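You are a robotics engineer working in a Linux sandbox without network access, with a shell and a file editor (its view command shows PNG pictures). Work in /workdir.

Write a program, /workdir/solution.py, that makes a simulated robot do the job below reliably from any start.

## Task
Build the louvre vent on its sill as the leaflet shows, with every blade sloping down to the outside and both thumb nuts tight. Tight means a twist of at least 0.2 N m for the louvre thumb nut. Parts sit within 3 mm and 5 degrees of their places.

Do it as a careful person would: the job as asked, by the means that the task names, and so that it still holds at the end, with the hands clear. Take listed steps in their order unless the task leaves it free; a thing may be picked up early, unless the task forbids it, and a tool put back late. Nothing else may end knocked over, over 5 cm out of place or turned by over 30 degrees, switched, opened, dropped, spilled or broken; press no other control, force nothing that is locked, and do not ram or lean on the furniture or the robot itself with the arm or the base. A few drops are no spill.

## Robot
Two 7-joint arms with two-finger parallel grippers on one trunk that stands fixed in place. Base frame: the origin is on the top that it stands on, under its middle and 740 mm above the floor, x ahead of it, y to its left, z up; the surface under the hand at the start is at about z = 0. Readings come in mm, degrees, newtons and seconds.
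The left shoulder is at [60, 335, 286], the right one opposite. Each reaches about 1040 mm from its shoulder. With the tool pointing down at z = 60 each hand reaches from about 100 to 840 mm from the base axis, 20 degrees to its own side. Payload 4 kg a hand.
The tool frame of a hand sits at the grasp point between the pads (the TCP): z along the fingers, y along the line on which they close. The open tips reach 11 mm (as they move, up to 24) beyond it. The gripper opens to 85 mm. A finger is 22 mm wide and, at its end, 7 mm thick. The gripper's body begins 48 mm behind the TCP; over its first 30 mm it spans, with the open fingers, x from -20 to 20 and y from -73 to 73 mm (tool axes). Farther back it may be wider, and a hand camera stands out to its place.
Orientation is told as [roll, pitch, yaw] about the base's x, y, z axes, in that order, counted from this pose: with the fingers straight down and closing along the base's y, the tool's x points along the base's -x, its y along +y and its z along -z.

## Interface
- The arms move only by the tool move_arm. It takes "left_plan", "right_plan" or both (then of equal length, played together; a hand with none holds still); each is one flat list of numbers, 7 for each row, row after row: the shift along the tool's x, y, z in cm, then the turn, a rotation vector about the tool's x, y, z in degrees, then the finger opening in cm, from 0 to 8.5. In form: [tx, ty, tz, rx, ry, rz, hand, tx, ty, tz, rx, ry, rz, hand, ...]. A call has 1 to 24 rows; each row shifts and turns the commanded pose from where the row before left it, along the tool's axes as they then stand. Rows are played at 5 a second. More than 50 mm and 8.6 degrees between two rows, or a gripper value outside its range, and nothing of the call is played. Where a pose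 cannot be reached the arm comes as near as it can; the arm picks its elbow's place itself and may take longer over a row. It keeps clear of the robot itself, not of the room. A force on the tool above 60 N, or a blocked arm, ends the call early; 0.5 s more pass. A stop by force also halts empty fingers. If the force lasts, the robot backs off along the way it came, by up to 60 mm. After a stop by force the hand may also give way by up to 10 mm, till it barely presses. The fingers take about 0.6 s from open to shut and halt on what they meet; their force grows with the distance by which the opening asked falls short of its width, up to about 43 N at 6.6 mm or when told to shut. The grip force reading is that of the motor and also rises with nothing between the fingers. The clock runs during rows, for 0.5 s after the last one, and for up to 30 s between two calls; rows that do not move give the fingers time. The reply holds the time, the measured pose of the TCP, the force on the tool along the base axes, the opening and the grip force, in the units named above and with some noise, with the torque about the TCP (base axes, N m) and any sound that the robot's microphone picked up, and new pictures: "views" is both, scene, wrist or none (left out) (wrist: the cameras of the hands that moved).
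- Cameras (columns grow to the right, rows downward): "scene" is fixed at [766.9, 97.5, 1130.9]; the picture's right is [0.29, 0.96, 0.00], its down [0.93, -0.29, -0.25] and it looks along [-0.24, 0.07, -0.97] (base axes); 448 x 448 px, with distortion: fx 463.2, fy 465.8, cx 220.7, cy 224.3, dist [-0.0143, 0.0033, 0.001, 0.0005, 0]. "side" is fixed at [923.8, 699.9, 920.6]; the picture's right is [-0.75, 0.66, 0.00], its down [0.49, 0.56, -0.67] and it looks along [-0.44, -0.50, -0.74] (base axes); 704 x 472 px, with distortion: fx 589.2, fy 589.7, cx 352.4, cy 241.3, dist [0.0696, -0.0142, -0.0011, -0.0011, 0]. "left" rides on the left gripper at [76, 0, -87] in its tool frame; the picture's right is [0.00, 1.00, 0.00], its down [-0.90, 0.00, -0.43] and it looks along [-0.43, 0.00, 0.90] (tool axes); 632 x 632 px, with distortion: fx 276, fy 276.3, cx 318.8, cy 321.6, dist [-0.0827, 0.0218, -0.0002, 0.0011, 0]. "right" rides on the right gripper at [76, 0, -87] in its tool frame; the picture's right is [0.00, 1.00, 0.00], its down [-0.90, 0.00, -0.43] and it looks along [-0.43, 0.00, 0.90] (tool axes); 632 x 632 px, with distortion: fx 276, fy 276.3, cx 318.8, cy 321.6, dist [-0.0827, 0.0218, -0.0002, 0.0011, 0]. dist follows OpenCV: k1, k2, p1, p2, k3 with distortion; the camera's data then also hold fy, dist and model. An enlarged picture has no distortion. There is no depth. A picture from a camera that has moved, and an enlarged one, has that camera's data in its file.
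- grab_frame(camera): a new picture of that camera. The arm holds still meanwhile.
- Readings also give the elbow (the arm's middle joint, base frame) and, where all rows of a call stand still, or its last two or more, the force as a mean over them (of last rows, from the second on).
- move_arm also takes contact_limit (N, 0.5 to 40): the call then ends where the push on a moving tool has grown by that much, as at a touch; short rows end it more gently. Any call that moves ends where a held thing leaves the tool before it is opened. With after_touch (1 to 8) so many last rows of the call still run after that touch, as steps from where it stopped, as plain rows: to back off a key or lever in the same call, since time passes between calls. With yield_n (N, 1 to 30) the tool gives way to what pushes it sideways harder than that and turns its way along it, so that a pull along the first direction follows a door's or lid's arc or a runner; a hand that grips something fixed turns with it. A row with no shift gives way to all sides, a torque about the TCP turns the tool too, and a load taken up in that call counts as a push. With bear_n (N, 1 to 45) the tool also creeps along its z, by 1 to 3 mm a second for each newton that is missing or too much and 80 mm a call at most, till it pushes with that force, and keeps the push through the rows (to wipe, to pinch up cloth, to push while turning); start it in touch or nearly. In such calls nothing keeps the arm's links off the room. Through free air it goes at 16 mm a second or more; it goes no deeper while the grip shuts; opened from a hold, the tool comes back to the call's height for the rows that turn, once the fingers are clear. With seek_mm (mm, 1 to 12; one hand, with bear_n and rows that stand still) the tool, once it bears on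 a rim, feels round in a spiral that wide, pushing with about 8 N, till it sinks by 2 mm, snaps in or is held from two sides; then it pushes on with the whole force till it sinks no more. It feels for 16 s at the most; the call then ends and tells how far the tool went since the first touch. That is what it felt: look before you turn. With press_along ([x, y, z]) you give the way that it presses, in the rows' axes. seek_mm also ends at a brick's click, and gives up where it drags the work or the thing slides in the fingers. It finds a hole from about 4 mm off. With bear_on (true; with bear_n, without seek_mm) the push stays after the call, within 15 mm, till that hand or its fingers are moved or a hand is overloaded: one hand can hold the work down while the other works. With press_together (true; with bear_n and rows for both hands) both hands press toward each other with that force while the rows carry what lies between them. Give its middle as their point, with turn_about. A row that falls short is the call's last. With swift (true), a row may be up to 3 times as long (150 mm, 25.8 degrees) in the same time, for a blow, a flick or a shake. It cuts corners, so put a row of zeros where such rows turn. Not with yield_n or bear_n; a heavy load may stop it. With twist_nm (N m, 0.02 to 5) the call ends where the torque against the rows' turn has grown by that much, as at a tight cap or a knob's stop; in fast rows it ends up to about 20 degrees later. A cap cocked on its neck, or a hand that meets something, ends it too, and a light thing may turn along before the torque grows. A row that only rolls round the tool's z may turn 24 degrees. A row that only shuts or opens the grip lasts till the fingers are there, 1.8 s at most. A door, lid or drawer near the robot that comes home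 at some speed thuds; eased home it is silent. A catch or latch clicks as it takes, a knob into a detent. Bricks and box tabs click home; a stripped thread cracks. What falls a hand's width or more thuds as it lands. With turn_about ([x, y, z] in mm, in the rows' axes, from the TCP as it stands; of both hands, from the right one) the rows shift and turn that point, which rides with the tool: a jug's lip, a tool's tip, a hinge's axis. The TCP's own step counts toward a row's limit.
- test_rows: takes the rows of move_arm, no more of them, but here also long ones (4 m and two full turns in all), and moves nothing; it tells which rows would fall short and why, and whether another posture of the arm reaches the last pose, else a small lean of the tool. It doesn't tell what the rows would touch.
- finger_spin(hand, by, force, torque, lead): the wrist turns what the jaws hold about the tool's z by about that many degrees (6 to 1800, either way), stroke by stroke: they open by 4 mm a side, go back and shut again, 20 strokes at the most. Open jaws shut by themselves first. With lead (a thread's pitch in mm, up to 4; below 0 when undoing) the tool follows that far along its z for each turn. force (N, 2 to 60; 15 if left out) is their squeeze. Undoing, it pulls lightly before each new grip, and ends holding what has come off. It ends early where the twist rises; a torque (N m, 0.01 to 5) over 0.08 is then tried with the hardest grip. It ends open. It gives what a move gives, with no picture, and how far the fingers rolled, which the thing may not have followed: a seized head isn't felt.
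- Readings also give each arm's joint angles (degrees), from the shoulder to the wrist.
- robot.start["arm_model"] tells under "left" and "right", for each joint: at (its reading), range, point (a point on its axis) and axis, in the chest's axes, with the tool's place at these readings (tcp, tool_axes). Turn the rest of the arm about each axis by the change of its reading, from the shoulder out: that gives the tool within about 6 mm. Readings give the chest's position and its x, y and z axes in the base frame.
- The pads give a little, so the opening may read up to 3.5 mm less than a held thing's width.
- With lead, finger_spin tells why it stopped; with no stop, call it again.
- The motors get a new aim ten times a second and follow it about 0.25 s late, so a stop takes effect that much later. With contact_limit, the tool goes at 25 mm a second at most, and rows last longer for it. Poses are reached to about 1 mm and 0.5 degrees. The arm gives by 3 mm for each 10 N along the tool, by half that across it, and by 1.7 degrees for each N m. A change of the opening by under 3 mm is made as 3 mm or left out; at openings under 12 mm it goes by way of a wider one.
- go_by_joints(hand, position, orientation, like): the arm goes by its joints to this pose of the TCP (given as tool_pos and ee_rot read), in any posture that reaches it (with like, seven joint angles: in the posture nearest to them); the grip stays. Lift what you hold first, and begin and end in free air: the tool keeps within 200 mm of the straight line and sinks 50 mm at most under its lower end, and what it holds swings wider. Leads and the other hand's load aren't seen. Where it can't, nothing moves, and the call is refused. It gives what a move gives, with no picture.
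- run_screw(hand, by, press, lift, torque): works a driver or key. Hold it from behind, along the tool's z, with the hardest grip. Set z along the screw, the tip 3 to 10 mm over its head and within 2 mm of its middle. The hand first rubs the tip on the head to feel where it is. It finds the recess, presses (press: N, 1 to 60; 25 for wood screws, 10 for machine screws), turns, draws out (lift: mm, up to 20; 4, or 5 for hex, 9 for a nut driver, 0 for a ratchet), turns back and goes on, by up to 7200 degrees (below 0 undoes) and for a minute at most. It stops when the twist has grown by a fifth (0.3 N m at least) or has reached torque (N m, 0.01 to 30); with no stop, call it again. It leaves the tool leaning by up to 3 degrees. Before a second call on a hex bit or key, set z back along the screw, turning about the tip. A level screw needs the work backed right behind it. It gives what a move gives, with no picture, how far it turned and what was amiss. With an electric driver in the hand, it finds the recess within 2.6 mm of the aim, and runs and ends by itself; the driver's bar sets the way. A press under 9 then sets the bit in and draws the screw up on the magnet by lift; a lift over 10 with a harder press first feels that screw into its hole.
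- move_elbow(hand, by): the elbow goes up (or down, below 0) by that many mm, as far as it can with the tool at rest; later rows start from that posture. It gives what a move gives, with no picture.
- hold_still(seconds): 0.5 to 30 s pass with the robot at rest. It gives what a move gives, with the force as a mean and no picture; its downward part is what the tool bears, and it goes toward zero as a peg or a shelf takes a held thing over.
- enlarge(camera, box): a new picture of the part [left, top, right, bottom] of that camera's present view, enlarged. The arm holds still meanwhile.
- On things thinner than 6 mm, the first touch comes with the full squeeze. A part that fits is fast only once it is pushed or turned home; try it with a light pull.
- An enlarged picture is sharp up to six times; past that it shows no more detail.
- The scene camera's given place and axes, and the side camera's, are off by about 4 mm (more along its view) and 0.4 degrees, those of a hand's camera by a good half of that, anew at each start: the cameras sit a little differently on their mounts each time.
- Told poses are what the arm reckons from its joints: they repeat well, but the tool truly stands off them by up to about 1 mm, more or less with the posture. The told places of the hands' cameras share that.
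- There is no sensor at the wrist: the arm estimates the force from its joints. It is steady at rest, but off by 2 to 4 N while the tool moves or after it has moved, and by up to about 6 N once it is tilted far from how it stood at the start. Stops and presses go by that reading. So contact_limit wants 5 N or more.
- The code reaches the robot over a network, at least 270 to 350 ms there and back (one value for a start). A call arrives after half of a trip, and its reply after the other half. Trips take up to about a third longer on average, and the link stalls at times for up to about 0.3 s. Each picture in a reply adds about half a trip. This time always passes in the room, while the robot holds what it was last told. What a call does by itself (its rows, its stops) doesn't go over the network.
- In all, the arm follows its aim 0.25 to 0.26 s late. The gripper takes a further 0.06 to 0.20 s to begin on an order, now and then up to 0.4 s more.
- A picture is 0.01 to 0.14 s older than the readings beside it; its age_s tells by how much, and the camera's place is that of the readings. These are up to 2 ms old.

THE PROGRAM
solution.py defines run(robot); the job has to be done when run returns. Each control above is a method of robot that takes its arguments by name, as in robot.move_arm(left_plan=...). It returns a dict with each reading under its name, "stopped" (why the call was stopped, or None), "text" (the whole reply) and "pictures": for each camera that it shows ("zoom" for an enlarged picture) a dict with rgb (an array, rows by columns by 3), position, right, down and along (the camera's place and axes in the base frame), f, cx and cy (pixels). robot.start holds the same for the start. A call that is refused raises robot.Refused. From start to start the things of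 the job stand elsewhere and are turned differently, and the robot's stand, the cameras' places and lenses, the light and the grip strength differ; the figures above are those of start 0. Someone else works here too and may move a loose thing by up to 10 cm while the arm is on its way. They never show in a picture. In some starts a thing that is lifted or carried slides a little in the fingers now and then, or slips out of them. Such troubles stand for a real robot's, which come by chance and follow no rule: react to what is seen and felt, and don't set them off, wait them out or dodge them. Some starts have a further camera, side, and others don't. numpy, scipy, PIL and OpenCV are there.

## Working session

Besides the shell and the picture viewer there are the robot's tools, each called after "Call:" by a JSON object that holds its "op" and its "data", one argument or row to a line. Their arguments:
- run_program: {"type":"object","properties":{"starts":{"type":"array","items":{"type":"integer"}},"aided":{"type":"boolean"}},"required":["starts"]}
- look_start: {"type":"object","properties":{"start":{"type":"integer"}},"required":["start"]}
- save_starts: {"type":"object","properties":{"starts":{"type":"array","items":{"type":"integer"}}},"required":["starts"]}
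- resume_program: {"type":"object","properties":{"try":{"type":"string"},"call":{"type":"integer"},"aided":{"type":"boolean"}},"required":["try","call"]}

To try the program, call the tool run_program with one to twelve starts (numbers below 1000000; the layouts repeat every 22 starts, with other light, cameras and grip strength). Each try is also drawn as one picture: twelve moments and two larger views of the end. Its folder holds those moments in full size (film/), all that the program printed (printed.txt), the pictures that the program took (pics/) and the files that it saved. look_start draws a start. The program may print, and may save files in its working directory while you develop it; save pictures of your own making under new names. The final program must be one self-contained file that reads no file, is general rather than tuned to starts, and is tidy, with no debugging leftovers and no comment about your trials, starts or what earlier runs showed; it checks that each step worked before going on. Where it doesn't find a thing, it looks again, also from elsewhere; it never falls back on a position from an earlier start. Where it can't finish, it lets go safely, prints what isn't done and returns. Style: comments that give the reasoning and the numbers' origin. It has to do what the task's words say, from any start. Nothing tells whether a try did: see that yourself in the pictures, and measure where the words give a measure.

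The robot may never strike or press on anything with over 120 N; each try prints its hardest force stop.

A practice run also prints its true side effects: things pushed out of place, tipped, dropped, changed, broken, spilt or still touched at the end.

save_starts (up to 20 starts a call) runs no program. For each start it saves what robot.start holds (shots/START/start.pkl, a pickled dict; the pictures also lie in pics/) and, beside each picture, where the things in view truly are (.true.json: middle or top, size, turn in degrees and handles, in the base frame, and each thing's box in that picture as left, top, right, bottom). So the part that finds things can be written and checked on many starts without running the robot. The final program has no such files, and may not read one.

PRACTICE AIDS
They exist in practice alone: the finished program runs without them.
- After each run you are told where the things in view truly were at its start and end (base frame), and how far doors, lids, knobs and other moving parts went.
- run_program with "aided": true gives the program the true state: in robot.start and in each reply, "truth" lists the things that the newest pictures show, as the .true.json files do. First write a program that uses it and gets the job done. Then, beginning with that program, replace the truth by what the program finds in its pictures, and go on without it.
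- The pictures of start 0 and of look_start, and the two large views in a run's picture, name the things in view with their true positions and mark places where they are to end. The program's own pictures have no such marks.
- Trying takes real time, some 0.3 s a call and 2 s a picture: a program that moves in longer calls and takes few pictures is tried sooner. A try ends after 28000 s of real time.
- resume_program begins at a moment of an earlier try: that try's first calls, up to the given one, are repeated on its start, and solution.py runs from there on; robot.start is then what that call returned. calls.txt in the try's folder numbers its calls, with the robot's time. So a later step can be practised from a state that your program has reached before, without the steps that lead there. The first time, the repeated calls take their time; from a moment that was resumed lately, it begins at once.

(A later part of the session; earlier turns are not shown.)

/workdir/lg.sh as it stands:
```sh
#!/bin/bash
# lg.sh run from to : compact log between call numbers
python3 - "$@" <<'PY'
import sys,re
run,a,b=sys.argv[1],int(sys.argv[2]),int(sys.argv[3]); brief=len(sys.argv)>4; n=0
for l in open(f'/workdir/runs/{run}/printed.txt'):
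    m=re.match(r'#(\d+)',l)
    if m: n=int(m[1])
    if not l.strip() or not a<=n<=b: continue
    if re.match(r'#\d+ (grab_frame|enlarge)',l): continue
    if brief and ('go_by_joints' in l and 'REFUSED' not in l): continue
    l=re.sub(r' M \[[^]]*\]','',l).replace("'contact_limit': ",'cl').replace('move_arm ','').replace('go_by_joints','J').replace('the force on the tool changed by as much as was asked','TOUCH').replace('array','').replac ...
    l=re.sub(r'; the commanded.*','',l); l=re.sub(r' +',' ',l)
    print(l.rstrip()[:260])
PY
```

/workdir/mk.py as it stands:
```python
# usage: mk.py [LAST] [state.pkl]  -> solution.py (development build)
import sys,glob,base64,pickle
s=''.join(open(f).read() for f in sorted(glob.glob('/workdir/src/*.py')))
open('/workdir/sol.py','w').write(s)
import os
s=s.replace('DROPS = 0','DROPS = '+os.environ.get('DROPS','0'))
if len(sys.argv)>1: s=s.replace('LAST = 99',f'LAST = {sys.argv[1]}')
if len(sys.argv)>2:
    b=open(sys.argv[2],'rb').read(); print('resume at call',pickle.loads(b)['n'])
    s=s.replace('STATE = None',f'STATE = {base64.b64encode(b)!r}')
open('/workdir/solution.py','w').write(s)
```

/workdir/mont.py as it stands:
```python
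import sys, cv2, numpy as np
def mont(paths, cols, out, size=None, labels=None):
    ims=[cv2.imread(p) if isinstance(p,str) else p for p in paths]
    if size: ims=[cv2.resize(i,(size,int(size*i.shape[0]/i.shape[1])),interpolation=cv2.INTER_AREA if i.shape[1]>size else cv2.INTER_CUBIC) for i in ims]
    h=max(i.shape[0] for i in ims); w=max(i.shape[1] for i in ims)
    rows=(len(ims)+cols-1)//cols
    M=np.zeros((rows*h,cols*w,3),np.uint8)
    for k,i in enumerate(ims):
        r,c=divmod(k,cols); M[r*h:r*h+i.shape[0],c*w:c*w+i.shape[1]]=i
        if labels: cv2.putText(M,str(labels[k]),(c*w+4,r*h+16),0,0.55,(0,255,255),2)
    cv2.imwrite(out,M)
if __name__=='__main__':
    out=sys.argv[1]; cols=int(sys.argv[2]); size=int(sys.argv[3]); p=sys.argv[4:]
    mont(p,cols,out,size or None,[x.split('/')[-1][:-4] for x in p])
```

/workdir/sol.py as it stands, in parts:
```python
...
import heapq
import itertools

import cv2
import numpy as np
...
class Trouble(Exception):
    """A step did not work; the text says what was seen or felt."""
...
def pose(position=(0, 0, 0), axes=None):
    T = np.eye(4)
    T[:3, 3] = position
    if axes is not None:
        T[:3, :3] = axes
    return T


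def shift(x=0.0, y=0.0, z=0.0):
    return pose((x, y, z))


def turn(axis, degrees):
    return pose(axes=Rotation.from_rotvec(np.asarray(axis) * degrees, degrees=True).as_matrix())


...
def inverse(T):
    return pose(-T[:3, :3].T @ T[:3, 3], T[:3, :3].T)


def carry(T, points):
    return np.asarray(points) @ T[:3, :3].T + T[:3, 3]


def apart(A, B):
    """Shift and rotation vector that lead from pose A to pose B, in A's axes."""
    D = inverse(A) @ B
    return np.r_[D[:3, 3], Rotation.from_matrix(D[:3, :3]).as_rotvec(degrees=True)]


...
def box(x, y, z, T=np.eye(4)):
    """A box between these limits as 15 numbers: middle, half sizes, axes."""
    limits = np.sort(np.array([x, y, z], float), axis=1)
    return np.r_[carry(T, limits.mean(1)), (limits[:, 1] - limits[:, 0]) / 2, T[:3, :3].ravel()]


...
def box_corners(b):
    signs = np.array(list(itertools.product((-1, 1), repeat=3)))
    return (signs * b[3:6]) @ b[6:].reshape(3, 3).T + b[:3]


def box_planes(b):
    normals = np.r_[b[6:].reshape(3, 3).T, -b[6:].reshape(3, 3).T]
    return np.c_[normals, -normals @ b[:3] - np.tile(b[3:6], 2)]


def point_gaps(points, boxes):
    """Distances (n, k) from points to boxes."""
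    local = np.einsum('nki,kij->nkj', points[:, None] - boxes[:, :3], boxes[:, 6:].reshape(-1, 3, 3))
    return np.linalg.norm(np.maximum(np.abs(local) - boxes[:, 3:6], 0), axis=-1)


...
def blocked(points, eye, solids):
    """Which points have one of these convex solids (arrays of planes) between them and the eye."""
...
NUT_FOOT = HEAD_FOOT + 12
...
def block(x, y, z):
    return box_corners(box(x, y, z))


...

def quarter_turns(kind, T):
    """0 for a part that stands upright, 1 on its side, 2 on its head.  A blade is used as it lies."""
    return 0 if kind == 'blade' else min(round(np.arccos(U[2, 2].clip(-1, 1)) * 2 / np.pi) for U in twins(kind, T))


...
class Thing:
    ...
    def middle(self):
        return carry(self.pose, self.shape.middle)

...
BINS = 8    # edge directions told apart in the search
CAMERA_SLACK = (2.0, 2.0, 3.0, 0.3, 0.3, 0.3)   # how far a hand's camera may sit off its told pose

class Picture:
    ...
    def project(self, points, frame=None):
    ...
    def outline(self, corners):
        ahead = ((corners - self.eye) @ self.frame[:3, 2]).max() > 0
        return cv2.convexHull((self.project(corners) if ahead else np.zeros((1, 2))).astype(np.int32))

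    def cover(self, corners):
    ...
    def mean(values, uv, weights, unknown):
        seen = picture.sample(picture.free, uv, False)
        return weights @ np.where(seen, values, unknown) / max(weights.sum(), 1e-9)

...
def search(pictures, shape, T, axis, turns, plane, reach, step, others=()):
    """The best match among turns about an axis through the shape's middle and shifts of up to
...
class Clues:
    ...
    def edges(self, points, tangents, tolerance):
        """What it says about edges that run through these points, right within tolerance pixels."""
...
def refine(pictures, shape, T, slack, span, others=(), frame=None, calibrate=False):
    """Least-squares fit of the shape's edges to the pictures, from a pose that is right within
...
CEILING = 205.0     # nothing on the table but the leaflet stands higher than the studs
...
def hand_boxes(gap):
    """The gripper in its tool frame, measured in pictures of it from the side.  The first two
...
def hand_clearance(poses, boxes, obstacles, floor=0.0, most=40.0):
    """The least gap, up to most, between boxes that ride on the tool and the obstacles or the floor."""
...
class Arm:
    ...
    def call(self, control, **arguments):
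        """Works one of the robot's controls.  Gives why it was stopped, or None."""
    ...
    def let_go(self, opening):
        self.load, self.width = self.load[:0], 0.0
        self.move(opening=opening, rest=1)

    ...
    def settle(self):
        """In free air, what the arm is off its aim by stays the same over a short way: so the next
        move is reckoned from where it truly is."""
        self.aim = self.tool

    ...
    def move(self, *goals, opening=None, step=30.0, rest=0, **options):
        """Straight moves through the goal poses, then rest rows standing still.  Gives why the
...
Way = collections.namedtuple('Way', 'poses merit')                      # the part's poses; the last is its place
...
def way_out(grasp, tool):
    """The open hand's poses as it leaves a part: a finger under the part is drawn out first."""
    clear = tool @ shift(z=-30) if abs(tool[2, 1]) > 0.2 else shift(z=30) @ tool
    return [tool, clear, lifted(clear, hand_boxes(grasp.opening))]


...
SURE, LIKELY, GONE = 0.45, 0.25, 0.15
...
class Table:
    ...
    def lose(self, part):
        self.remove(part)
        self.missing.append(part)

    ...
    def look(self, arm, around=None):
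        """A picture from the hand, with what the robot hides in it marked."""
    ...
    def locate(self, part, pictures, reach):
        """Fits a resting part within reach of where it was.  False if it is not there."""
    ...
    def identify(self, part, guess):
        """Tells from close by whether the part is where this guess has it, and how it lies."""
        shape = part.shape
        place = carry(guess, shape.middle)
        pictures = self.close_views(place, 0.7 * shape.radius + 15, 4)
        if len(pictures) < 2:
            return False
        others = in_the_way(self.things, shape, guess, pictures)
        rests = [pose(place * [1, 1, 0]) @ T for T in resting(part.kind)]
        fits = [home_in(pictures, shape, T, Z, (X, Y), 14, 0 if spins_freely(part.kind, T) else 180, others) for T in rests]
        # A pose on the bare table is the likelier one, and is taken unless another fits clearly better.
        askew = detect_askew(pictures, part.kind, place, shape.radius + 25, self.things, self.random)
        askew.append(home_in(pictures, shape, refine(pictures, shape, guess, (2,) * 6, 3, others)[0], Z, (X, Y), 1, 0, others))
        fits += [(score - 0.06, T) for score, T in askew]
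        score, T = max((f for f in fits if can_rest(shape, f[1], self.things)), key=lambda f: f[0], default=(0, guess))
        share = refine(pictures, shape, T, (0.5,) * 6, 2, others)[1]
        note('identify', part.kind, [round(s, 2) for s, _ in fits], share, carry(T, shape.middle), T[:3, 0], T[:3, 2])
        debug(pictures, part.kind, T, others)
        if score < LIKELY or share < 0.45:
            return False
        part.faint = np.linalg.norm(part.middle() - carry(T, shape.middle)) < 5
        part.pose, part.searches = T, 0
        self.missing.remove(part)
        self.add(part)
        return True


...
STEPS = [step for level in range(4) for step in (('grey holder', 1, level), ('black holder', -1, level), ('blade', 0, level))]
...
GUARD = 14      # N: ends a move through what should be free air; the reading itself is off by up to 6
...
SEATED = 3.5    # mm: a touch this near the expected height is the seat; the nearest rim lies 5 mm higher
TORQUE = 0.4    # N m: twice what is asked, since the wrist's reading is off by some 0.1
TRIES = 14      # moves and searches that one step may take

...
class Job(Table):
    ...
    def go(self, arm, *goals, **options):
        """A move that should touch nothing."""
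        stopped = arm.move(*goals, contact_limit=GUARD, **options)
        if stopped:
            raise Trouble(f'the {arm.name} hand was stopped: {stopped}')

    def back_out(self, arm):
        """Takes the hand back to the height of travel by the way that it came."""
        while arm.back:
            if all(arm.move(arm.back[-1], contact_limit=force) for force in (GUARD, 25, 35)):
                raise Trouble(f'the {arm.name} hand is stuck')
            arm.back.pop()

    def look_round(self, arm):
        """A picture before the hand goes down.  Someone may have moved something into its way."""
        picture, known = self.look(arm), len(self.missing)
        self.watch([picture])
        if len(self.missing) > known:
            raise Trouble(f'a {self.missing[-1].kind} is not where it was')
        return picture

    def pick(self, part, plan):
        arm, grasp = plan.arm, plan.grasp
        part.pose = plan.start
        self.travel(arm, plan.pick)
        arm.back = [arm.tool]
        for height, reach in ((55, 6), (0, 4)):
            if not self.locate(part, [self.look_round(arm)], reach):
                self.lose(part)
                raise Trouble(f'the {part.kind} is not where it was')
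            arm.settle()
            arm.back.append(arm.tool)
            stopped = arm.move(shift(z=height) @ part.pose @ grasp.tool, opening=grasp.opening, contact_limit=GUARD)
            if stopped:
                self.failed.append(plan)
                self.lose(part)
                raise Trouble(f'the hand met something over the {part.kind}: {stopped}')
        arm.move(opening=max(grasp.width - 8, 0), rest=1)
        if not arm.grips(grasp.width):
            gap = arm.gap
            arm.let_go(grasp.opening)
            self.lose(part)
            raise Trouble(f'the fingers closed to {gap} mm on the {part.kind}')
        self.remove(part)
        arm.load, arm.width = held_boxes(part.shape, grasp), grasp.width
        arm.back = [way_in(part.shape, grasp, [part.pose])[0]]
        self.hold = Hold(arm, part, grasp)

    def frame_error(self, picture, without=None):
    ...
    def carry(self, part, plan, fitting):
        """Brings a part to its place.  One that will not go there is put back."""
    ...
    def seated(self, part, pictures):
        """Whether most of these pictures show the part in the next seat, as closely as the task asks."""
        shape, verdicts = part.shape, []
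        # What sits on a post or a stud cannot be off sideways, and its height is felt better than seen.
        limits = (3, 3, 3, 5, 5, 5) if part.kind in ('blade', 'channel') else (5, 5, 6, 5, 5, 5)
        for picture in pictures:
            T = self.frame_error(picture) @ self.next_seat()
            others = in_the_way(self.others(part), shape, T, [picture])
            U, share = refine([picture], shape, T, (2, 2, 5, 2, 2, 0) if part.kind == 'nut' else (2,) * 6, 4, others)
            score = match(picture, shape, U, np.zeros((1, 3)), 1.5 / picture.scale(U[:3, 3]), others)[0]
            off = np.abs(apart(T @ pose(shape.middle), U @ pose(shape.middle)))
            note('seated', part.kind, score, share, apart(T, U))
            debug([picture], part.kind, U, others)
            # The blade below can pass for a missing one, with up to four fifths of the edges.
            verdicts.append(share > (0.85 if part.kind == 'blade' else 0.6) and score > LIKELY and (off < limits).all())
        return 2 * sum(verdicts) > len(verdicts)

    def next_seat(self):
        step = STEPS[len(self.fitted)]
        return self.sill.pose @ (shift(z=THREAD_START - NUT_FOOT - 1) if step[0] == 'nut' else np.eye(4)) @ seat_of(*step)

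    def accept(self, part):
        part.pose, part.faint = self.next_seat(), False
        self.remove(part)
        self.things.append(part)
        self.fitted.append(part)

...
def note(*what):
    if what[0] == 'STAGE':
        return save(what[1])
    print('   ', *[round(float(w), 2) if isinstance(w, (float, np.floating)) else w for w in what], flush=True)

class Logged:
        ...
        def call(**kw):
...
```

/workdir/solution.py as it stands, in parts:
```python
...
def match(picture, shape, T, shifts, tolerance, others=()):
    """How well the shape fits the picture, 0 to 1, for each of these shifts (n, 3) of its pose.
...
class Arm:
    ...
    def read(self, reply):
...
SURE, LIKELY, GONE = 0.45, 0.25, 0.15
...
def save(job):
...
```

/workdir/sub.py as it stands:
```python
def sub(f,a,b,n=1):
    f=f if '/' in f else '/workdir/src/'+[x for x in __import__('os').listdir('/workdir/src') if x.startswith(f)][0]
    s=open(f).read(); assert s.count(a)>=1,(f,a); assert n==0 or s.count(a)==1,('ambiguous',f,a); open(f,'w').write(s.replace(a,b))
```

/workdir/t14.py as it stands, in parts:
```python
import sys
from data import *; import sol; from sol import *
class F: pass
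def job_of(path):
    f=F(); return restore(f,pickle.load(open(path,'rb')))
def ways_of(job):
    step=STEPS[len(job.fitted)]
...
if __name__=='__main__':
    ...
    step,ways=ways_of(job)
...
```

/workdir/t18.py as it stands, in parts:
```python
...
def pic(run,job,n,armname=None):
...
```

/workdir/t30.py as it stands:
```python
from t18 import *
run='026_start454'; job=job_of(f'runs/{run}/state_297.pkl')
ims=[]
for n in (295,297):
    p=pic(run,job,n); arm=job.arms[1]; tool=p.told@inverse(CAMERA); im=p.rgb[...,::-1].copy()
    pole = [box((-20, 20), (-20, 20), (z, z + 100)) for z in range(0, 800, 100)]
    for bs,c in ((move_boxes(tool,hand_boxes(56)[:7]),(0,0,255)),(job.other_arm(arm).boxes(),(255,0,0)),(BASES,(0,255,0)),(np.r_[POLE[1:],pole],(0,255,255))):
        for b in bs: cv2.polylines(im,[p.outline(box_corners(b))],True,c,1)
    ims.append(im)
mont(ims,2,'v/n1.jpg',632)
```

```bash
cd /workdir && ./lg.sh 026_start446 178 215 | cut -c1-230; grep -h REFUSED runs/02[1-6]*/printed.txt | cut -c1-250
```

```text
#178 638s J left {'dq': 14} [117.2,654.7,379.6] [0.1,-0.1,-179.7] F [1.7,0.6,1.3] gap 56.5 0.0
#179 641s J right {'dq': 2} [268.4,-380.7,286.2] [-18.2,14.6,-75.0] F [0.1,3.0,-2.4] gap 20.8 0.0
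REFUSED J it found no way there; nothing moved {'position': [105.0,-259.0,264.0],'like': [-15.0,16.0,-68.0,124.0,1.0,89.0,159.0]}
#180 648s right {} [105.7,-259.0,264.3] [-0.4,39.8,37.1] F [1.7,3.6,-2.9] gap 20.8 0.0
 locate black holder 0.64 0.91 [ 1.53 0.16 0. -0. -0. -0.4 ]
#182 657s right {cl14} [104.8,-258.9,87.0] [0.2,40.2,37.3] F [2.5,3.7,-1.2] gap 56.1 0.0
 locate black holder 0.73 0.99 [-0.45 -0.59 0. -0. -0. -0.01]
#184 660s right {cl14} [105.8,-260.3,31.1] [0.1,40.3,37.4] F [-0.6,3.6,-3.0] gap 56.1 0.1
#185 662s right {} [106.0,-260.3,31.2] [0.1,40.2,37.3] F [-0.3,3.6,-2.9] gap 39.9 21.9
#186 674s right {cl14} [106.6,-260.1,226.6] [0.0,40.0,36.9] F [0.7,4.6,-3.0] gap 39.9 21.9
#187 677s right {cl25} [106.3,-260.2,249.0] [0.0,39.9,36.9] F [1.8,3.1,-3.1] gap 39.9 21.7
#188 678s right {cl35} [106.3,-260.2,248.9] [0.0,40.0,36.9] F [1.7,3.1,-3.0] gap 39.9 22.1
black holder: the right hand is stuck
#189 680s right {cl14} [106.3,-260.2,248.9] [0.0,40.0,36.9] F [1.7,3.1,-3.1] gap 39.9 21.8
#190 680s right {cl25} [106.3,-260.2,248.9] [0.0,40.0,36.9] F [1.7,3.2,-3.0] gap 39.9 21.3
#191 682s right {cl35} [106.3,-260.2,248.9] [0.0,40.0,36.9] F [1.8,3.2,-3.0] gap 39.9 22.2
black holder: the right hand is stuck
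#192 683s right {cl14} [106.3,-260.2,248.9] [0.0,40.0,36.9] F [1.8,3.1,-3.2] gap 39.9 22.3
#193 684s right {cl25} [106.3,-260.2,248.9] [0.0,40.0,36.9] F [1.8,3.1,-3.1] gap 39.9 21.7
#194 685s right {cl35} [106.3,-260.2,248.9] [0.0,40.0,36.9] F [1.9,3.2,-3.1] gap 39.9 22.0
black holder: the right hand is stuck
#195 686s right {cl14} [106.3,-260.2,248.9] [0.0,40.0,36.9] F [1.8,3.2,-3.0] gap 39.9 21.9
#196 687s right {cl25} [106.3,-260.2,248.9] [0.0,40.0,36.9] F [1.8,3.2,-3.1] gap 39.9 21.7
#197 688s right {cl35} [106.3,-260.2,248.9] [0.0,40.0,36.9] F [1.9,3.1,-3.1] gap 39.9 21.7
black holder: the right hand is stuck
#198 698s right {cl8} [105.4,-259.5,31.5] [-0.1,40.0,36.8] F [1.2,4.0,-0.7] gap 39.9 21.4 stopped in row 8 (right hand): TOUCH
#199 699s right {} [105.4,-259.5,31.5] [-0.1,40.0,36.8] F [1.5,4.1,-1.4] gap 56.5 0.0
#200 709s right {cl14} [106.6,-260.6,248.7] [0.1,39.9,37.4] F [0.4,3.0,-2.2] gap 56.5 0.0
#201 711s right {cl14} [107.0,-260.8,264.3] [0.1,39.8,37.4] F [1.0,3.1,-1.5] gap 56.5 0.0
setback: the black holder did not get to its place
=== fitted 4 at call 201
#202 712s J right {'dq': 0} [106.8,-260.5,364.7] [0.2,40.0,37.3] F [1.4,3.8,-1.6] gap 56.5 0.1
#203 717s J right {'dq': 1} [109.8,-217.5,334.3] [-47.5,-24.0,-59.7] F [1.8,3.5,-1.2] gap 56.5 0.0
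#204 720s J right {'dq': 1} [170.2,-261.0,392.3] [-0.1,-20.0,-179.8] F [0.7,4.4,-2.7] gap 56.5 0.1
#205 723s J right {'dq': 1} [170.9,-261.2,292.1] [0.0,-20.2,-179.8] F [0.9,4.2,-1.2] gap 56.5 0.0
#207 728s J right {'dq': 2} [167.9,-261.7,342.5] [-13.9,-0.5,-89.7] F [0.2,3.6,-1.3] gap 56.5 0.0
#208 734s J right {'dq': 3} [166.0,-261.0,293.4] [0.0,8.2,-0.3] F [-0.1,3.6,-2.1] gap 56.5 0.1
#210 744s J right {'dq': 5} [64.8,-238.5,418.1] [3.7,-13.7,-94.2] F [-0.4,1.4,-2.6] gap 56.5 0.1
#211 749s J right {'dq': 13} [-4.6,-197.7,269.8] [27.0,0.1,-132.7] F [0.1,0.8,0.4] gap 56.5 0.0
#213 752s J right {'dq': 2} [53.4,-264.0,393.6] [23.2,-3.8,-142.1] F [-0.5,1.2,-2.0] gap 56.5 0.1
#214 758s J right {'dq': 8} [167.8,-212.4,288.1] [-14.3,-16.5,-89.0] F [0.9,3.3,-1.4] gap 56.5 0.0
 hunt black holder [(0.65,[102.0,-260.0,20.0]),(0.44,[99.0,-264.0,16.0]),(0.16,[44.0,10.0,16.0]),(0.39,[99.0,-263.0,16.0]),(0.46,[102.0,-260.0,20.0]),(0.47,[102.0,-261.0,20.0]),(0.18,[57.0,8.0,20.0]),(0.58,[102.0,-260.0,20.0])]
REFUSED go_by_joints it found no way there; nothing moved {'position': [424.0, -227.0, 315.0], 'like': [58.0, 38.0, 0.0, 54.0, 2.0, 71.0, -5.0]}
[68] REFUSED
REFUSED go_by_joints it found no way there; nothing moved {'position': [438.0, 197.0, 392.0], 'like': [64.0, 55.0, -6.0, 5.0, 28.0, 114.0, -53.0]}
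[108] REFUSED
REFUSED go_by_joints it found no way there; nothing moved {'position': [516.0, -149.0, 339.0], 'like': [62.0, 29.0, 24.0, 71.0, -11.0, 53.0, -2.0]}
[92] REFUSED
REFUSED go_by_joints it found no way there; nothing moved {'position': [52.0, 259.0, 329.0], 'like': [92.0, -17.0, 0.0, 120.0, -1.0, 98.0, -106.0]}
[50] REFUSED
REFUSED go_by_joints it found no way there; nothing moved {'position': [-239.0, -105.0, 558.0], 'like': [150.0, 12.0, 38.0, 56.0, -12.0, 84.0, 78.0]}
REFUSED go_by_joints it found no way there; nothing moved {'position': [136.0, -141.0, 296.0], 'like': [139.0, 49.0, 76.0, 78.0, -9.0, 81.0, 105.0]}
REFUSED go_by_joints it found no way there; nothing moved {'position': [202.0, -180.0, 261.0], 'like': [134.0, 49.0, 69.0, 85.0, -1.0, 61.0, 101.0]}
REFUSED go_by_joints it found no way there; nothing moved {'position': [-20.0, -145.0, 313.0], 'like': [152.0, 42.0, 84.0, 80.0, -29.0, 84.0, 124.0]}
REFUSED go_by_joints it found no way there; nothing moved {'position': [-81.0, -123.0, 299.0], 'like': [139.0, 36.0, 63.0, 74.0, -32.0, 93.0, 116.0]}
REFUSED go_by_joints it found no way there; nothing moved {'position': [-75.0, -150.0, 301.0], 'like': [137.0, 36.0, 61.0, 72.0, -31.0, 91.0, 152.0]}
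REFUSED go_by_joints it found no way there; nothing moved {'position': [114.0, -123.0, 304.0], 'like': [135.0, 53.0, 91.0, 75.0, -28.0, 95.0, 121.0]}
REFUSED go_by_joints it found no way there; nothing moved {'position': [202.0, -180.0, 261.0], 'like': [134.0, 49.0, 69.0, 85.0, -1.0, 61.0, 101.0]}
REFUSED go_by_joints it found no way there; nothing moved {'position': [216.0, -167.0, 299.0], 'like': [133.0, 60.0, 90.0, 78.0, -20.0, 75.0, 118.0]}
REFUSED go_by_joints it found no way there; nothing moved {'position': [200.0, -190.0, 261.0], 'like': [132.0, 50.0, 67.0, 82.0, -1.0, 63.0, 100.0]}
REFUSED go_by_joints it found no way there; nothing moved {'position': [148.0, -159.0, 317.0], 'like': [132.0, 51.0, 87.0, 71.0, -24.0, 89.0, 132.0]}
REFUSED go_by_joints it found no way there; nothing moved {'position': [71.0, -156.0, 273.0], 'like': [132.0, 49.0, 79.0, 73.0, -31.0, 92.0, 126.0]}
REFUSED go_by_joints it found no way there; nothing moved {'position': [-131.0, -171.0, 441.0], 'like': [141.0, 41.0, 81.0, 44.0, -42.0, 111.0, 169.0]}
REFUSED go_by_joints it found no way there; nothing moved {'position': [-151.0, -138.0, 320.0], 'like': [133.0, 43.0, 61.0, 59.0, -45.0, 108.0, 152.0]}
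REFUSED go_by_joints it found no way there; nothing moved {'position': [167.0, -122.0, 286.0], 'like': [135.0, 52.0, 77.0, 79.0, -9.0, 82.0, 107.0]}
REFUSED go_by_joints it found no way there; nothing moved {'position': [200.0, -190.0, 261.0], 'like': [132.0, 50.0, 67.0, 82.0, -1.0, 63.0, 100.0]}
REFUSED go_by_joints it found no way there; nothing moved {'position': [176.0, -116.0, 509.0], 'like': [138.0, 53.0, 115.0, 61.0, -21.0, 97.0, 118.0]}
REFUSED go_by_joints it found no way there; nothing moved {'position': [-169.0, -49.0, 297.0], 'like': [140.0, 39.0, 44.0, 65.0, -24.0, 107.0, 95.0]}
REFUSED go_by_joints it found no way there; nothing moved {'position': [-225.0, 253.0, 300.0], 'like': [138.0, 31.0, 21.0, 107.0, -43.0, 107.0, 93.0]}
[156] REFUSED
[158] REFUSED
[159] REFUSED
[166] REFUSED
[167] REFUSED
[168] REFUSED
[169] REFUSED
[170] REFUSED
[178] REFUSED
[179] REFUSED
[186] REFUSED
[187] REFUSED
[188] REFUSED
[189] REFUSED
[190] REFUSED
[191] REFUSED
[199] REFUSED
[200] REFUSED
[201] REFUSED
REFUSED go_by_joints it found no way there; nothing moved {'position': [521.0, -146.0, 301.0], 'like': [55.0, 29.0, 14.0, 78.0, -8.0, 42.0, 2.0]}
REFUSED go_by_joints it found no way there; nothing moved {'position': [543.0, -165.0, 299.0], 'like': [55.0, 30.0, 12.0, 78.0, -3.0, 37.0, -4.0]}
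[189] REFUSED
[288] REFUSED wall 951 cpu 88 MB 259
REFUSED go_by_joints it found no way there; nothing moved {'position': [-81.0, -119.0, 292.0], 'like': [119.0, 29.0, 0.0, 74.0, 17.0, 87.0, 59.0]}
[58] REFUSED
REFUSED go_by_joints it found no way there; nothing moved {'position': [445.0, 95.0, 396.0], 'like': [43.0, 39.0, -29.0, 39.0, 29.0, 103.0, 22.0]}
REFUSED go_by_joints it found no way there; nothing moved {'position': [534.0, 164.0, 282.0], 'like': [41.0, 49.0, -0.0, 37.0, -12.0, 84.0, -128.0]}
[346] REFUSED
[357] REFUSED
REFUSED go_by_joints it found no way there; nothing moved {'position': [504.0, 168.0, 404.0], 'like': [21.0, 33.0, -26.0, 50.0, 33.0, 114.0, 37.0]}
[634] REFUSED wall 176 cpu 5 MB 128
REFUSED go_by_joints it found no way there; nothing moved {'position': [105.0, -259.0, 264.0], 'like': [-15.0, 16.0, -68.0, 124.0, 1.0, 89.0, 159.0]}
REFUSED go_by_joints it found no way there; nothing moved {'position': [105.0, -259.0, 264.0], 'like': [-14.0, 16.0, -68.0, 123.0, 1.0, 89.0, 159.0]}
[179] REFUSED
[229] REFUSED
REFUSED go_by_joints it found no way there; nothing moved {'position': [472.0, -233.0, 311.0], 'like': [55.0, 32.0, 1.0, 71.0, 0.0, 44.0, -1.0]}
[70] REFUSED
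REFUSED go_by_joints it found no way there; nothing moved {'position': [517.0, -151.0, 338.0], 'like': [63.0, 29.0, 24.0, 71.0, -11.0, 53.0, -2.0]}
[88] REFUSED
```

```bash
cd /workdir && cp -r src src_bak_1230 && cat > e1.py <<'EOF'
from sub import sub
sub('c_', """        ahead = ((corners - self.eye) @ self.frame[:3, 2]).max() > 0
        return cv2.convexHull((self.project(corners) if ahead else np.zeros((1, 2))).astype(np.int32))
""", """        \"\"\"The outline of a convex solid, less what lies behind the camera or beyond its view.\"\"\"
        local = carry(inverse(self.frame), corners)
        ahead, behind = local[local[:, 2] > 5][:, None], local[local[:, 2] <= 5]
        cuts = ahead + (behind - ahead) * (ahead[..., 2:] - 5) / (ahead[..., 2:] - behind[:, 2:])
        local = np.r_[ahead[:, 0], cuts.reshape(-1, 3)]
        area, within = cv2.intersectConvexConvex(
            cv2.convexHull(np.float32(local[:, :2] / local[:, 2:])), VIEW) if len(local) else (0, None)
        if not area:
            return np.full((1, 1, 2), -99, np.int32)
        return cv2.convexHull(np.int32(self.project(carry(self.frame, 100 * np.c_[within[:, 0], np.ones(len(within))]))))
""")
sub('c_', """CAMERA_SLACK =""", """VIEW = 1.4 * np.float32([(-1, -1), (1, -1), (1, 1), (-1, 1)])   # 54 degrees to each side: just more than a camera sees
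CAMERA_SLACK =""")
sub('b_', """def quarter_turns(""", """def misfit(shape, A, B):
    \"\"\"How far a corner of the shape in one pose is at the most from the nearest in another pose.\"\"\"
    return np.linalg.norm(carry(A, shape.corners)[:, None] - carry(B, shape.corners), axis=-1).min(1).max()


def quarter_turns(""")
sub('f_', """        fits += [(score - 0.06, T) for score, T in askew]
""", """        flat = max(fits, key=lambda f: f[0])[1]
        fits += [(score - 0.06, T) for score, T in askew if misfit(shape, T, flat) > 4]
""")
sub('g_', """            if not self.locate(part, [self.look_round(arm)], reach):
                self.lose(part)
""", """            if not self.locate(part, [self.look_round(arm)], reach):
                self.failed.append(plan)
                self.lose(part)
""")
sub('g_', """            arm.let_go(grasp.opening)
            self.lose(part)
            raise Trouble(f'the fingers closed""", """            arm.let_go(grasp.opening)
            self.failed.append(plan)
            self.lose(part)
            raise Trouble(f'the fingers closed""")
sub('g_', """            if all(arm.move(arm.back[-1], contact_limit=force) for force in (GUARD, 25, 35)):
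                raise Trouble(f'the {arm.name} hand is stuck')
""", """            stopped = all(arm.move(arm.back[-1], contact_limit=force) for force in (GUARD, 25, 35))
            # Next to its own shoulder the arm does not rise all the way; above all things is enough.
            if stopped and hand_clearance(arm.tool[None], np.r_[hand_boxes(round(arm.gap)), arm.load], (), CEILING)[0] < 0:
                raise Trouble(f'the {arm.name} hand is stuck')
""")
sub('g_', """            # The blade below can pass for a missing one, with up to four fifths of the edges.
            verdicts.append(share > (0.85 if part.kind == 'blade' else 0.6) and score > LIKELY and (off < limits).all())
""", """            # The blade below can pass for a missing one with four fifths of the edges, but it matches poorly.
            enough = 0.6 if part.kind != 'blade' else 0.7 if score > SURE else 0.85
            verdicts.append(share > enough and score > LIKELY and (off < limits).all())
""")
sub('g_', """        step = STEPS[len(self.fitted)]
        ways = [Way(""", """        step = STEPS[len(self.fitted)]
        for part in self.loose:
            if part.kind == step[0] and misfit(part.shape, part.pose, self.next_seat()) < 3:
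                return self.accept(part)    # a search has found it right where it belongs
        ways = [Way(""")
sub('g_', """TORQUE = 0.4    # N m: twice what is asked, since the wrist's reading is off by some 0.1
""", """TORQUE = 0.35   # N m: well over the 0.2 that is asked, and about what the pads can hold on a nut
TIGHT = 0.25    # N m: will do where the pads slip before that; the twist is told to about 0.025
""")
sub('g_', """        arm.settle()
        self.go(arm, T @ grasp.tool, opening=grasp.opening)
        stopped, rolled = None, 0
        # The M6 thread has a pitch of 1 mm; the nut has some 7 mm to go.
        while not stopped and rolled < 10 * 360:
            stopped = arm.call('finger_spin', hand=arm.name, by=min(1800, 10 * 360 + 6 - rolled), force=20, torque=TORQUE, lead=1)
            rolled += max(abs(arm.reply['fingers rolled']), 90)
        arm.settle()
        arm.let_go(grasp.opening)
        arm.back = way_out(grasp, arm.tool)[:0:-1]
        self.back_out(arm)
        picture = self.look(arm, nut.middle() + block(*[(-18, 18)] * 3))
        T = refine([picture], nut.shape, shift(z=-min(rolled / 360, T[2, 3] - NUT_FOOT)) @ T, (1, 1, 3, 0, 0, 0), 4)[0]
        nut.pose = shift(z=T[2, 3] - nut.pose[2, 3]) @ nut.pose
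        note('tightened', rolled, T[2, 3])
        if 'torque' not in str(stopped) or T[2, 3] > NUT_FOOT + 3:
            raise Trouble(f'the nut stands {T[2, 3] - NUT_FOOT:.0f} mm over the head; the turning ended so: {stopped}')
""", """        # The M6 thread has a pitch of 1 mm: the nut has six turns to go, and a call makes two or three.
        for _ in range(6):
            # Strokes that slip let the hand creep off the nut, so each call begins from its middle.
            arm.settle()
            self.go(arm, T @ grasp.tool @ turn(Z, apart(T @ grasp.tool, arm.tool)[5]), opening=grasp.opening)
            stopped = arm.call('finger_spin', hand=arm.name, by=1800, force=40, torque=TORQUE, lead=1)
            T = shift(z=-min(abs(arm.reply['fingers rolled']) / 360, T[2, 3] - NUT_FOOT)) @ T
            if stopped:
                break
        arm.settle()
        arm.let_go(grasp.opening)
        arm.back = way_out(grasp, arm.tool)[:0:-1]
        self.back_out(arm)
        T = refine([self.look(arm, nut.middle() + block(*[(-18, 18)] * 3))], nut.shape, T, (1, 1, 3, 0, 0, 0), 4)[0]
        nut.pose = shift(z=T[2, 3] - nut.pose[2, 3]) @ nut.pose
        note('tightened', T[2, 3])
        slipped_at = re.search(r'about ([\\d.]+) N m', str(stopped))
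        tight = float(slipped_at[1]) >= TIGHT if slipped_at else 'torque' in str(stopped)
        if not tight or T[2, 3] > NUT_FOOT + 3:
            raise Trouble(f'the nut stands {T[2, 3] - NUT_FOOT:.0f} mm over the head; the turning ended so: {stopped}')
""")
sub('a_', "import itertools\n", "import itertools\nimport re\n")
EOF
python3 e1.py && python3 mk.py && python3 t30.py && ls v/n1.jpg
```

```text
v/n1.jpg
```

View /workdir/v/n1.jpg

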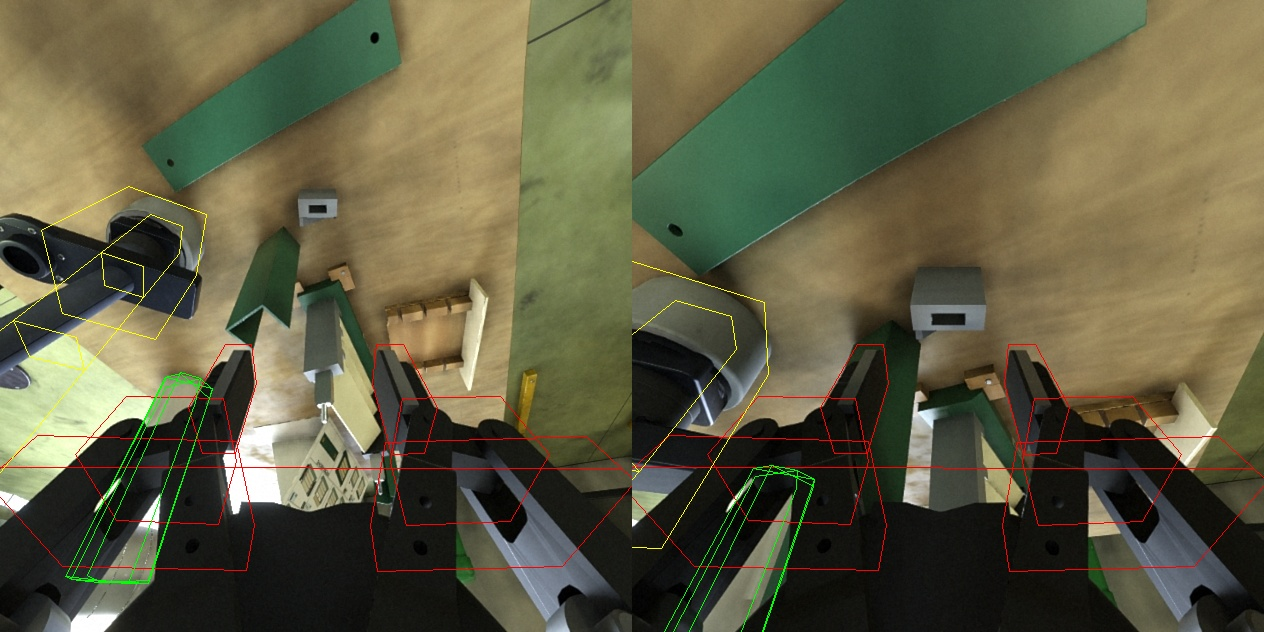

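```bash
cd /workdir && cat > t33.py <<'EOF'
from t18 import *
run='026_start454'; job=job_of(f'runs/{run}/state_297.pkl'); p=pic(run,job,295)
r=np.random.default_rng(1); bad=0; n=0; import time; t=time.time()
for k in range(6000):
    T=pose(p.eye+r.normal(0,150,3),Rotation.random(random_state=r).as_matrix()); h=r.uniform(3,150,3)
    b=box(*[(-x,x) for x in h],T)
    o=p.outline(box_corners(b)); m=np.zeros((632,632),np.uint8); cv2.fillConvexPoly(m,o,1)
    uv=r.uniform(0,631,(300,2)); xy=cv2.undistortPoints(((uv-p.centre)/p.focal).reshape(-1,1,2),np.eye(3),np.array(p.dist,float))[:,0]
    far=carry(p.frame,3000*np.c_[xy,np.ones(300)])
    if point_gaps(p.eye[None],b[None]).min()<12: continue
    hit=blocked(far,p.eye,[box_planes(b)]); got=m[uv[:,1].astype(int),uv[:,0].astype(int)]>0; n+=1
    if (hit!=got).mean()>0.08: bad+=1; print(k,hit.mean(),got.mean(),len(o))
print(n,bad,time.time()-t)
EOF
python3 t33.py | tail -20
```

```text
5511 0 1.7986633777618408
```

```bash
cd /workdir && cat > e2.py <<'EOF'
from sub import sub
sub('g_', """    except Trouble as trouble:
        print(f'Stopped: {trouble}.')
""", """    except Exception as trouble:    # whatever has gone wrong, the hands still have to let go and get clear
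        note('STOP')
        print(f'Stopped: {trouble}.')
""")
sub('z_', """        return save(what[1])
""", """        return save(what[1])
    if what[0] == 'STOP':
        return print('TRACE ' + traceback.format_exc()[-900:])
""")
sub('z_', "a[0][:130])", "a[0][:900 if a[0].startswith('TRACE') else 130])")
sub('g_', "        self.kind = part.kind\n", "        self.kind = part.kind    # DEV\n")
sub('f_', "            if scores and max(scores) < 1.5 * GONE: note('watch', part.kind, part.middle(), max(scores))\n", "            if scores and max(scores) < 1.5 * GONE: note('watch', part.kind, part.middle(), max(scores))    # DEV\n")
EOF
python3 e2.py && cat > fin.py <<'EOF'
# builds the final solution.py: the sources without the development file and its hooks
import glob,re
s=''.join(open(f).read() for f in sorted(glob.glob('/workdir/src/*.py')) if 'z_dev' not in f)
s=''.join(l for l in s.splitlines(True) if not re.match(r'\s*(note|debug)\(',l) and not l.rstrip().endswith('# DEV')).rstrip()+'\n'
assert not re.search(r'\b(note|debug)\(',s)
compile(s,'solution.py','exec')
import sys
open(sys.argv[1] if len(sys.argv)>1 else '/workdir/solution.py','w').write(s); print(len(s.splitlines()),'lines')
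EOF
python3 fin.py /tmp/final.py && (python3 -m pyflakes /tmp/final.py 2>&1 | head); python3 mk.py; grep -h 'wall' runs/026_*/printed.txt | grep -o 'wall.*'
```

```text
2310 lines
python3.13: No module named pyflakes
wall 2820 cpu 112 MB 258
wall 2271 cpu 90 MB 260
wall 4690 cpu 107 MB 259
wall 2159 cpu 91 MB 250
wall 1411 cpu 211 MB 256
wall 3963 cpu 184 MB 256
wall 2278 cpu 111 MB 257
```

Call:
{"op": "run_program", "data": {
  "starts": [661,662,664,665,667,668,669,670,672,673]
}}

```text
start 661: the program ran to its end; ended at 2224 s after 573 calls; force stops 0; side effects: none; picture: runs/027_start661/film.png
truly, at the start (base frame, mm): blade holder middle [574.0, -108.0, 20.0], turned 99.0 degrees; blade holder middle [353.0, 153.0, 20.0], turned 165.0 degrees; louvre blade middle [475.0, 4.0, 31.0], turned 135.0 degrees; blade holder middle [673.0, -238.0, 20.0], turned 133.0 degrees; blade holder middle [271.0, 207.0, 20.0], turned 136.0 degrees; louvre blade middle [450.0, -21.0, 31.0], turned 135.0 degrees; blade holder middle [524.0, -241.0, 20.0], turned 141.0 degrees; blade holder middle [218.0, 53.0, 20.0], turned 148.0 degrees; louvre blade middle [426.0, -46.0, 31.0], turned 135.0 degrees; blade holder middle [592.0, -289.0, 20.0], turned 128.0 degrees; blade holder middle [253.0, 140.0, 20.0], turned 146.0 degrees; louvre blade middle [401.0, -71.0, 31.0], turned 135.0 degrees; louvre head middle [172.0, 211.0, 6.0], turned -131.0 degrees; jamb channel middle [464.0, -302.0, 80.0], turned 102.0 degrees; jamb channel middle [141.0, -53.0, 80.0], turned -75.0 degrees; louvre thumb nut middle [745.0, -304.0, 8.0], turned 142.0 degrees
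truly, at the end (base frame, mm): blade holder middle [414.0, -202.0, 120.0], turned 135.0 degrees; blade holder middle [264.0, -52.0, 40.0], turned 135.0 degrees; louvre blade middle [339.0, -127.0, 161.0], turned 135.0 degrees; blade holder middle [414.0, -202.0, 80.0], turned 135.0 degrees; blade holder middle [264.0, -52.0, 120.0], turned 135.0 degrees; louvre blade middle [339.0, -128.0, 121.0], turned 135.0 degrees; blade holder middle [414.0, -202.0, 160.0], turned 135.0 degrees; blade holder middle [264.0, -52.0, 160.0], turned 135.0 degrees; louvre blade middle [339.0, -127.0, 81.0], turned 135.0 degrees; blade holder middle [414.0, -202.0, 40.0], turned 135.0 degrees; blade holder middle [264.0, -52.0, 80.0], turned 135.0 degrees; louvre blade middle [339.0, -127.0, 41.0], turned 135.0 degrees; louvre head middle [339.0, -127.0, 179.0], turned -45.0 degrees; jamb channel middle [415.0, -204.0, 100.0], turned 135.0 degrees; jamb channel middle [263.0, -50.0, 100.0], turned -45.0 degrees; louvre thumb nut middle [418.0, -206.0, 193.0], turned 132.0 degrees
                                                                                                                                                                                                                                                                                                                                                                                                                                                                                                                                                                                                                                                                                                                                                                                                                                                                                                                                                                                                                                                                                                                                                                                                                                                                                                                                                                     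                                                                                                                                                                                                                                                                                                                                                                                                                                                                                                                                                                                                                                                                                                                                                                                                                                                
[292] grey holder: it does not go on
[309] grey holder: it does not go on
[316] grey holder: it meets something on its way down
[323] grey holder: it meets something on its way down
[328] setback: the grey holder did not get to its place
[476] setback: it slipped out of the right hand
[573] The louvre vent is built and both nuts are tight. wall 2767 cpu 98 MB 295

start 662: the program ran to its end; ended at 1269 s after 393 calls; force stops 0; side effects: none; picture: runs/027_start662/film.png
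truly, at the start (base frame, mm): blade holder middle [593.0, -63.0, 20.0], turned 161.0 degrees; blade holder middle [322.0, 145.0, 20.0], turned 141.0 degrees; louvre blade middle [452.0, 23.0, 31.0], turned 137.0 degrees; blade holder middle [664.0, -210.0, 20.0], turned 153.0 degrees; blade holder middle [244.0, 223.0, 20.0], turned 134.0 degrees; louvre blade middle [429.0, -3.0, 31.0], turned 137.0 degrees; blade holder middle [581.0, -147.0, 20.0], turned 119.0 degrees; blade holder middle [255.0, 78.0, 20.0], turned 151.0 degrees; louvre blade middle [405.0, -28.0, 31.0], turned 137.0 degrees; blade holder middle [594.0, -267.0, 20.0], turned 135.0 degrees; blade holder middle [209.0, 125.0, 20.0], turned 106.0 degrees; louvre blade middle [381.0, -54.0, 31.0], turned 137.0 degrees; louvre head middle [123.0, 212.0, 6.0], turned -141.0 degrees; jamb channel middle [489.0, -257.0, 80.0], turned 126.0 degrees; jamb channel middle [114.0, -2.0, 80.0], turned -74.0 degrees; louvre thumb nut middle [696.0, -289.0, 8.0], turned 131.0 degrees
truly, at the end (base frame, mm): blade holder middle [416.0, -203.0, 80.0], turned 135.0 degrees; blade holder middle [265.0, -52.0, 80.0], turned 135.0 degrees; louvre blade middle [340.0, -128.0, 161.0], turned 135.0 degrees; blade holder middle [416.0, -203.0, 40.0], turned 135.0 degrees; blade holder middle [265.0, -52.0, 40.0], turned 135.0 degrees; louvre blade middle [340.0, -128.0, 121.0], turned 135.0 degrees; blade holder middle [415.0, -203.0, 120.0], turned 135.0 degrees; blade holder middle [265.0, -52.0, 120.0], turned 135.0 degrees; louvre blade middle [340.0, -128.0, 81.0], turned 135.0 degrees; blade holder middle [416.0, -203.0, 160.0], turned 135.0 degrees; blade holder middle [265.0, -52.0, 160.0], turned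 135.0 degrees; louvre blade middle [341.0, -128.0, 41.0], turned 135.0 degrees; louvre head middle [123.0, 212.0, 6.0], turned -141.0 degrees; jamb channel middle [571.0, -194.0, 23.0], turned 126.0 degrees; jamb channel middle [264.0, -51.0, 100.0], turned -45.0 degrees; louvre thumb nut middle [696.0, -289.0, 8.0], turned 131.0 degrees
                                                                                                                                                                                                                                                                                                                                                                                                                                                                                                                                                                                                                                                                                                                                                                                                                                                                                                                                                                                                                                                                                                                                                                                                                                                                                                                                                                                                                                                                                                                                                                                                                                                                                                                                                                                                              
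[353] setback: it slipped out of the right hand
[391] setback: no way to fit a channel
[391] setback: no way to fit a channel
[391] setback: no way to fit a channel
[391] setback: no way to fit a channel
[391] setback: no way to fit a channel
[391] setback: no way to fit a channel
[391] setback: no way to fit a channel
[391] TRACE Traceback (most recent call last):
  File "solution.py", line 2327, in run
    job.build()
    ~~~~~~~~~^^
  File "solution.py", line 2284, in build
    self.carry_on()
    ~~~~~~~~~~~~~^^
  File "solution.py", line 2292, in carry_on
    raise Trouble('too many tries')
<run_path>.Trouble: too many tries

[391] Stopped: too many tries.
[393] Not done: channel, head, nut, nut, tightening the nuts. wall 1160 cpu 101 MB 255

start 664: the program ran to its end; ended at 2568 s after 538 calls; force stops 0; side effects: none; picture: runs/027_start664/film.png
truly, at the start (base frame, mm): blade holder middle [613.0, -134.0, 20.0], turned 132.0 degrees; blade holder middle [380.0, 96.0, 20.0], turned 149.0 degrees; louvre blade middle [535.0, 8.0, 31.0], turned 134.0 degrees; blade holder middle [661.0, -297.0, 20.0], turned 129.0 degrees; blade holder middle [275.0, 211.0, 20.0], turned 141.0 degrees; louvre blade middle [510.0, -17.0, 31.0], turned 134.0 degrees; blade holder middle [555.0, -168.0, 20.0], turned 149.0 degrees; blade holder middle [282.0, 107.0, 20.0], turned 139.0 degrees; louvre blade middle [485.0, -41.0, 31.0], turned 134.0 degrees; blade holder middle [620.0, -244.0, 20.0], turned 168.0 degrees; blade holder middle [338.0, 148.0, 20.0], turned 129.0 degrees; louvre blade middle [460.0, -66.0, 31.0], turned 134.0 degrees; louvre head middle [97.0, 169.0, 6.0], turned -117.0 degrees; jamb channel middle [443.0, -310.0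, 80.0], turned 139.0 degrees; jamb channel middle [147.0, -2.0, 80.0], turned -28.0 degrees; louvre thumb nut middle [537.0, -272.0, 8.0], turned 102.0 degrees
truly, at the end (base frame, mm): blade holder middle [414.0, -203.0, 160.0], turned 135.0 degrees; blade holder middle [264.0, -52.0, 80.0], turned 135.0 degrees; louvre blade middle [338.0, -127.0, 161.0], turned 135.0 degrees; blade holder middle [414.0, -203.0, 80.0], turned 135.0 degrees; blade holder middle [264.0, -52.0, 40.0], turned 135.0 degrees; louvre blade middle [339.0, -128.0, 121.0], turned -45.0 degrees; blade holder middle [414.0, -203.0, 120.0], turned 135.0 degrees; blade holder middle [264.0, -52.0, 160.0], turned 135.0 degrees; louvre blade middle [339.0, -128.0, 81.0], turned -45.0 degrees; blade holder middle [414.0, -202.0, 40.0], turned 135.0 degrees; blade holder middle [264.0, -52.0, 120.0], turned 135.0 degrees; louvre blade middle [339.0, -128.0, 41.0], turned -45.0 degrees; louvre head middle [339.0, -128.0, 179.0], turned -45.0 degrees; jamb channel middle [263.0, -50.0, 100.0], turned -45.0 degrees; jamb channel middle [415.0, -204.0, 100.0], turned 135.0 degrees; louvre thumb nut middle [418.0, -207.0, 193.0], turned -139.0 degrees
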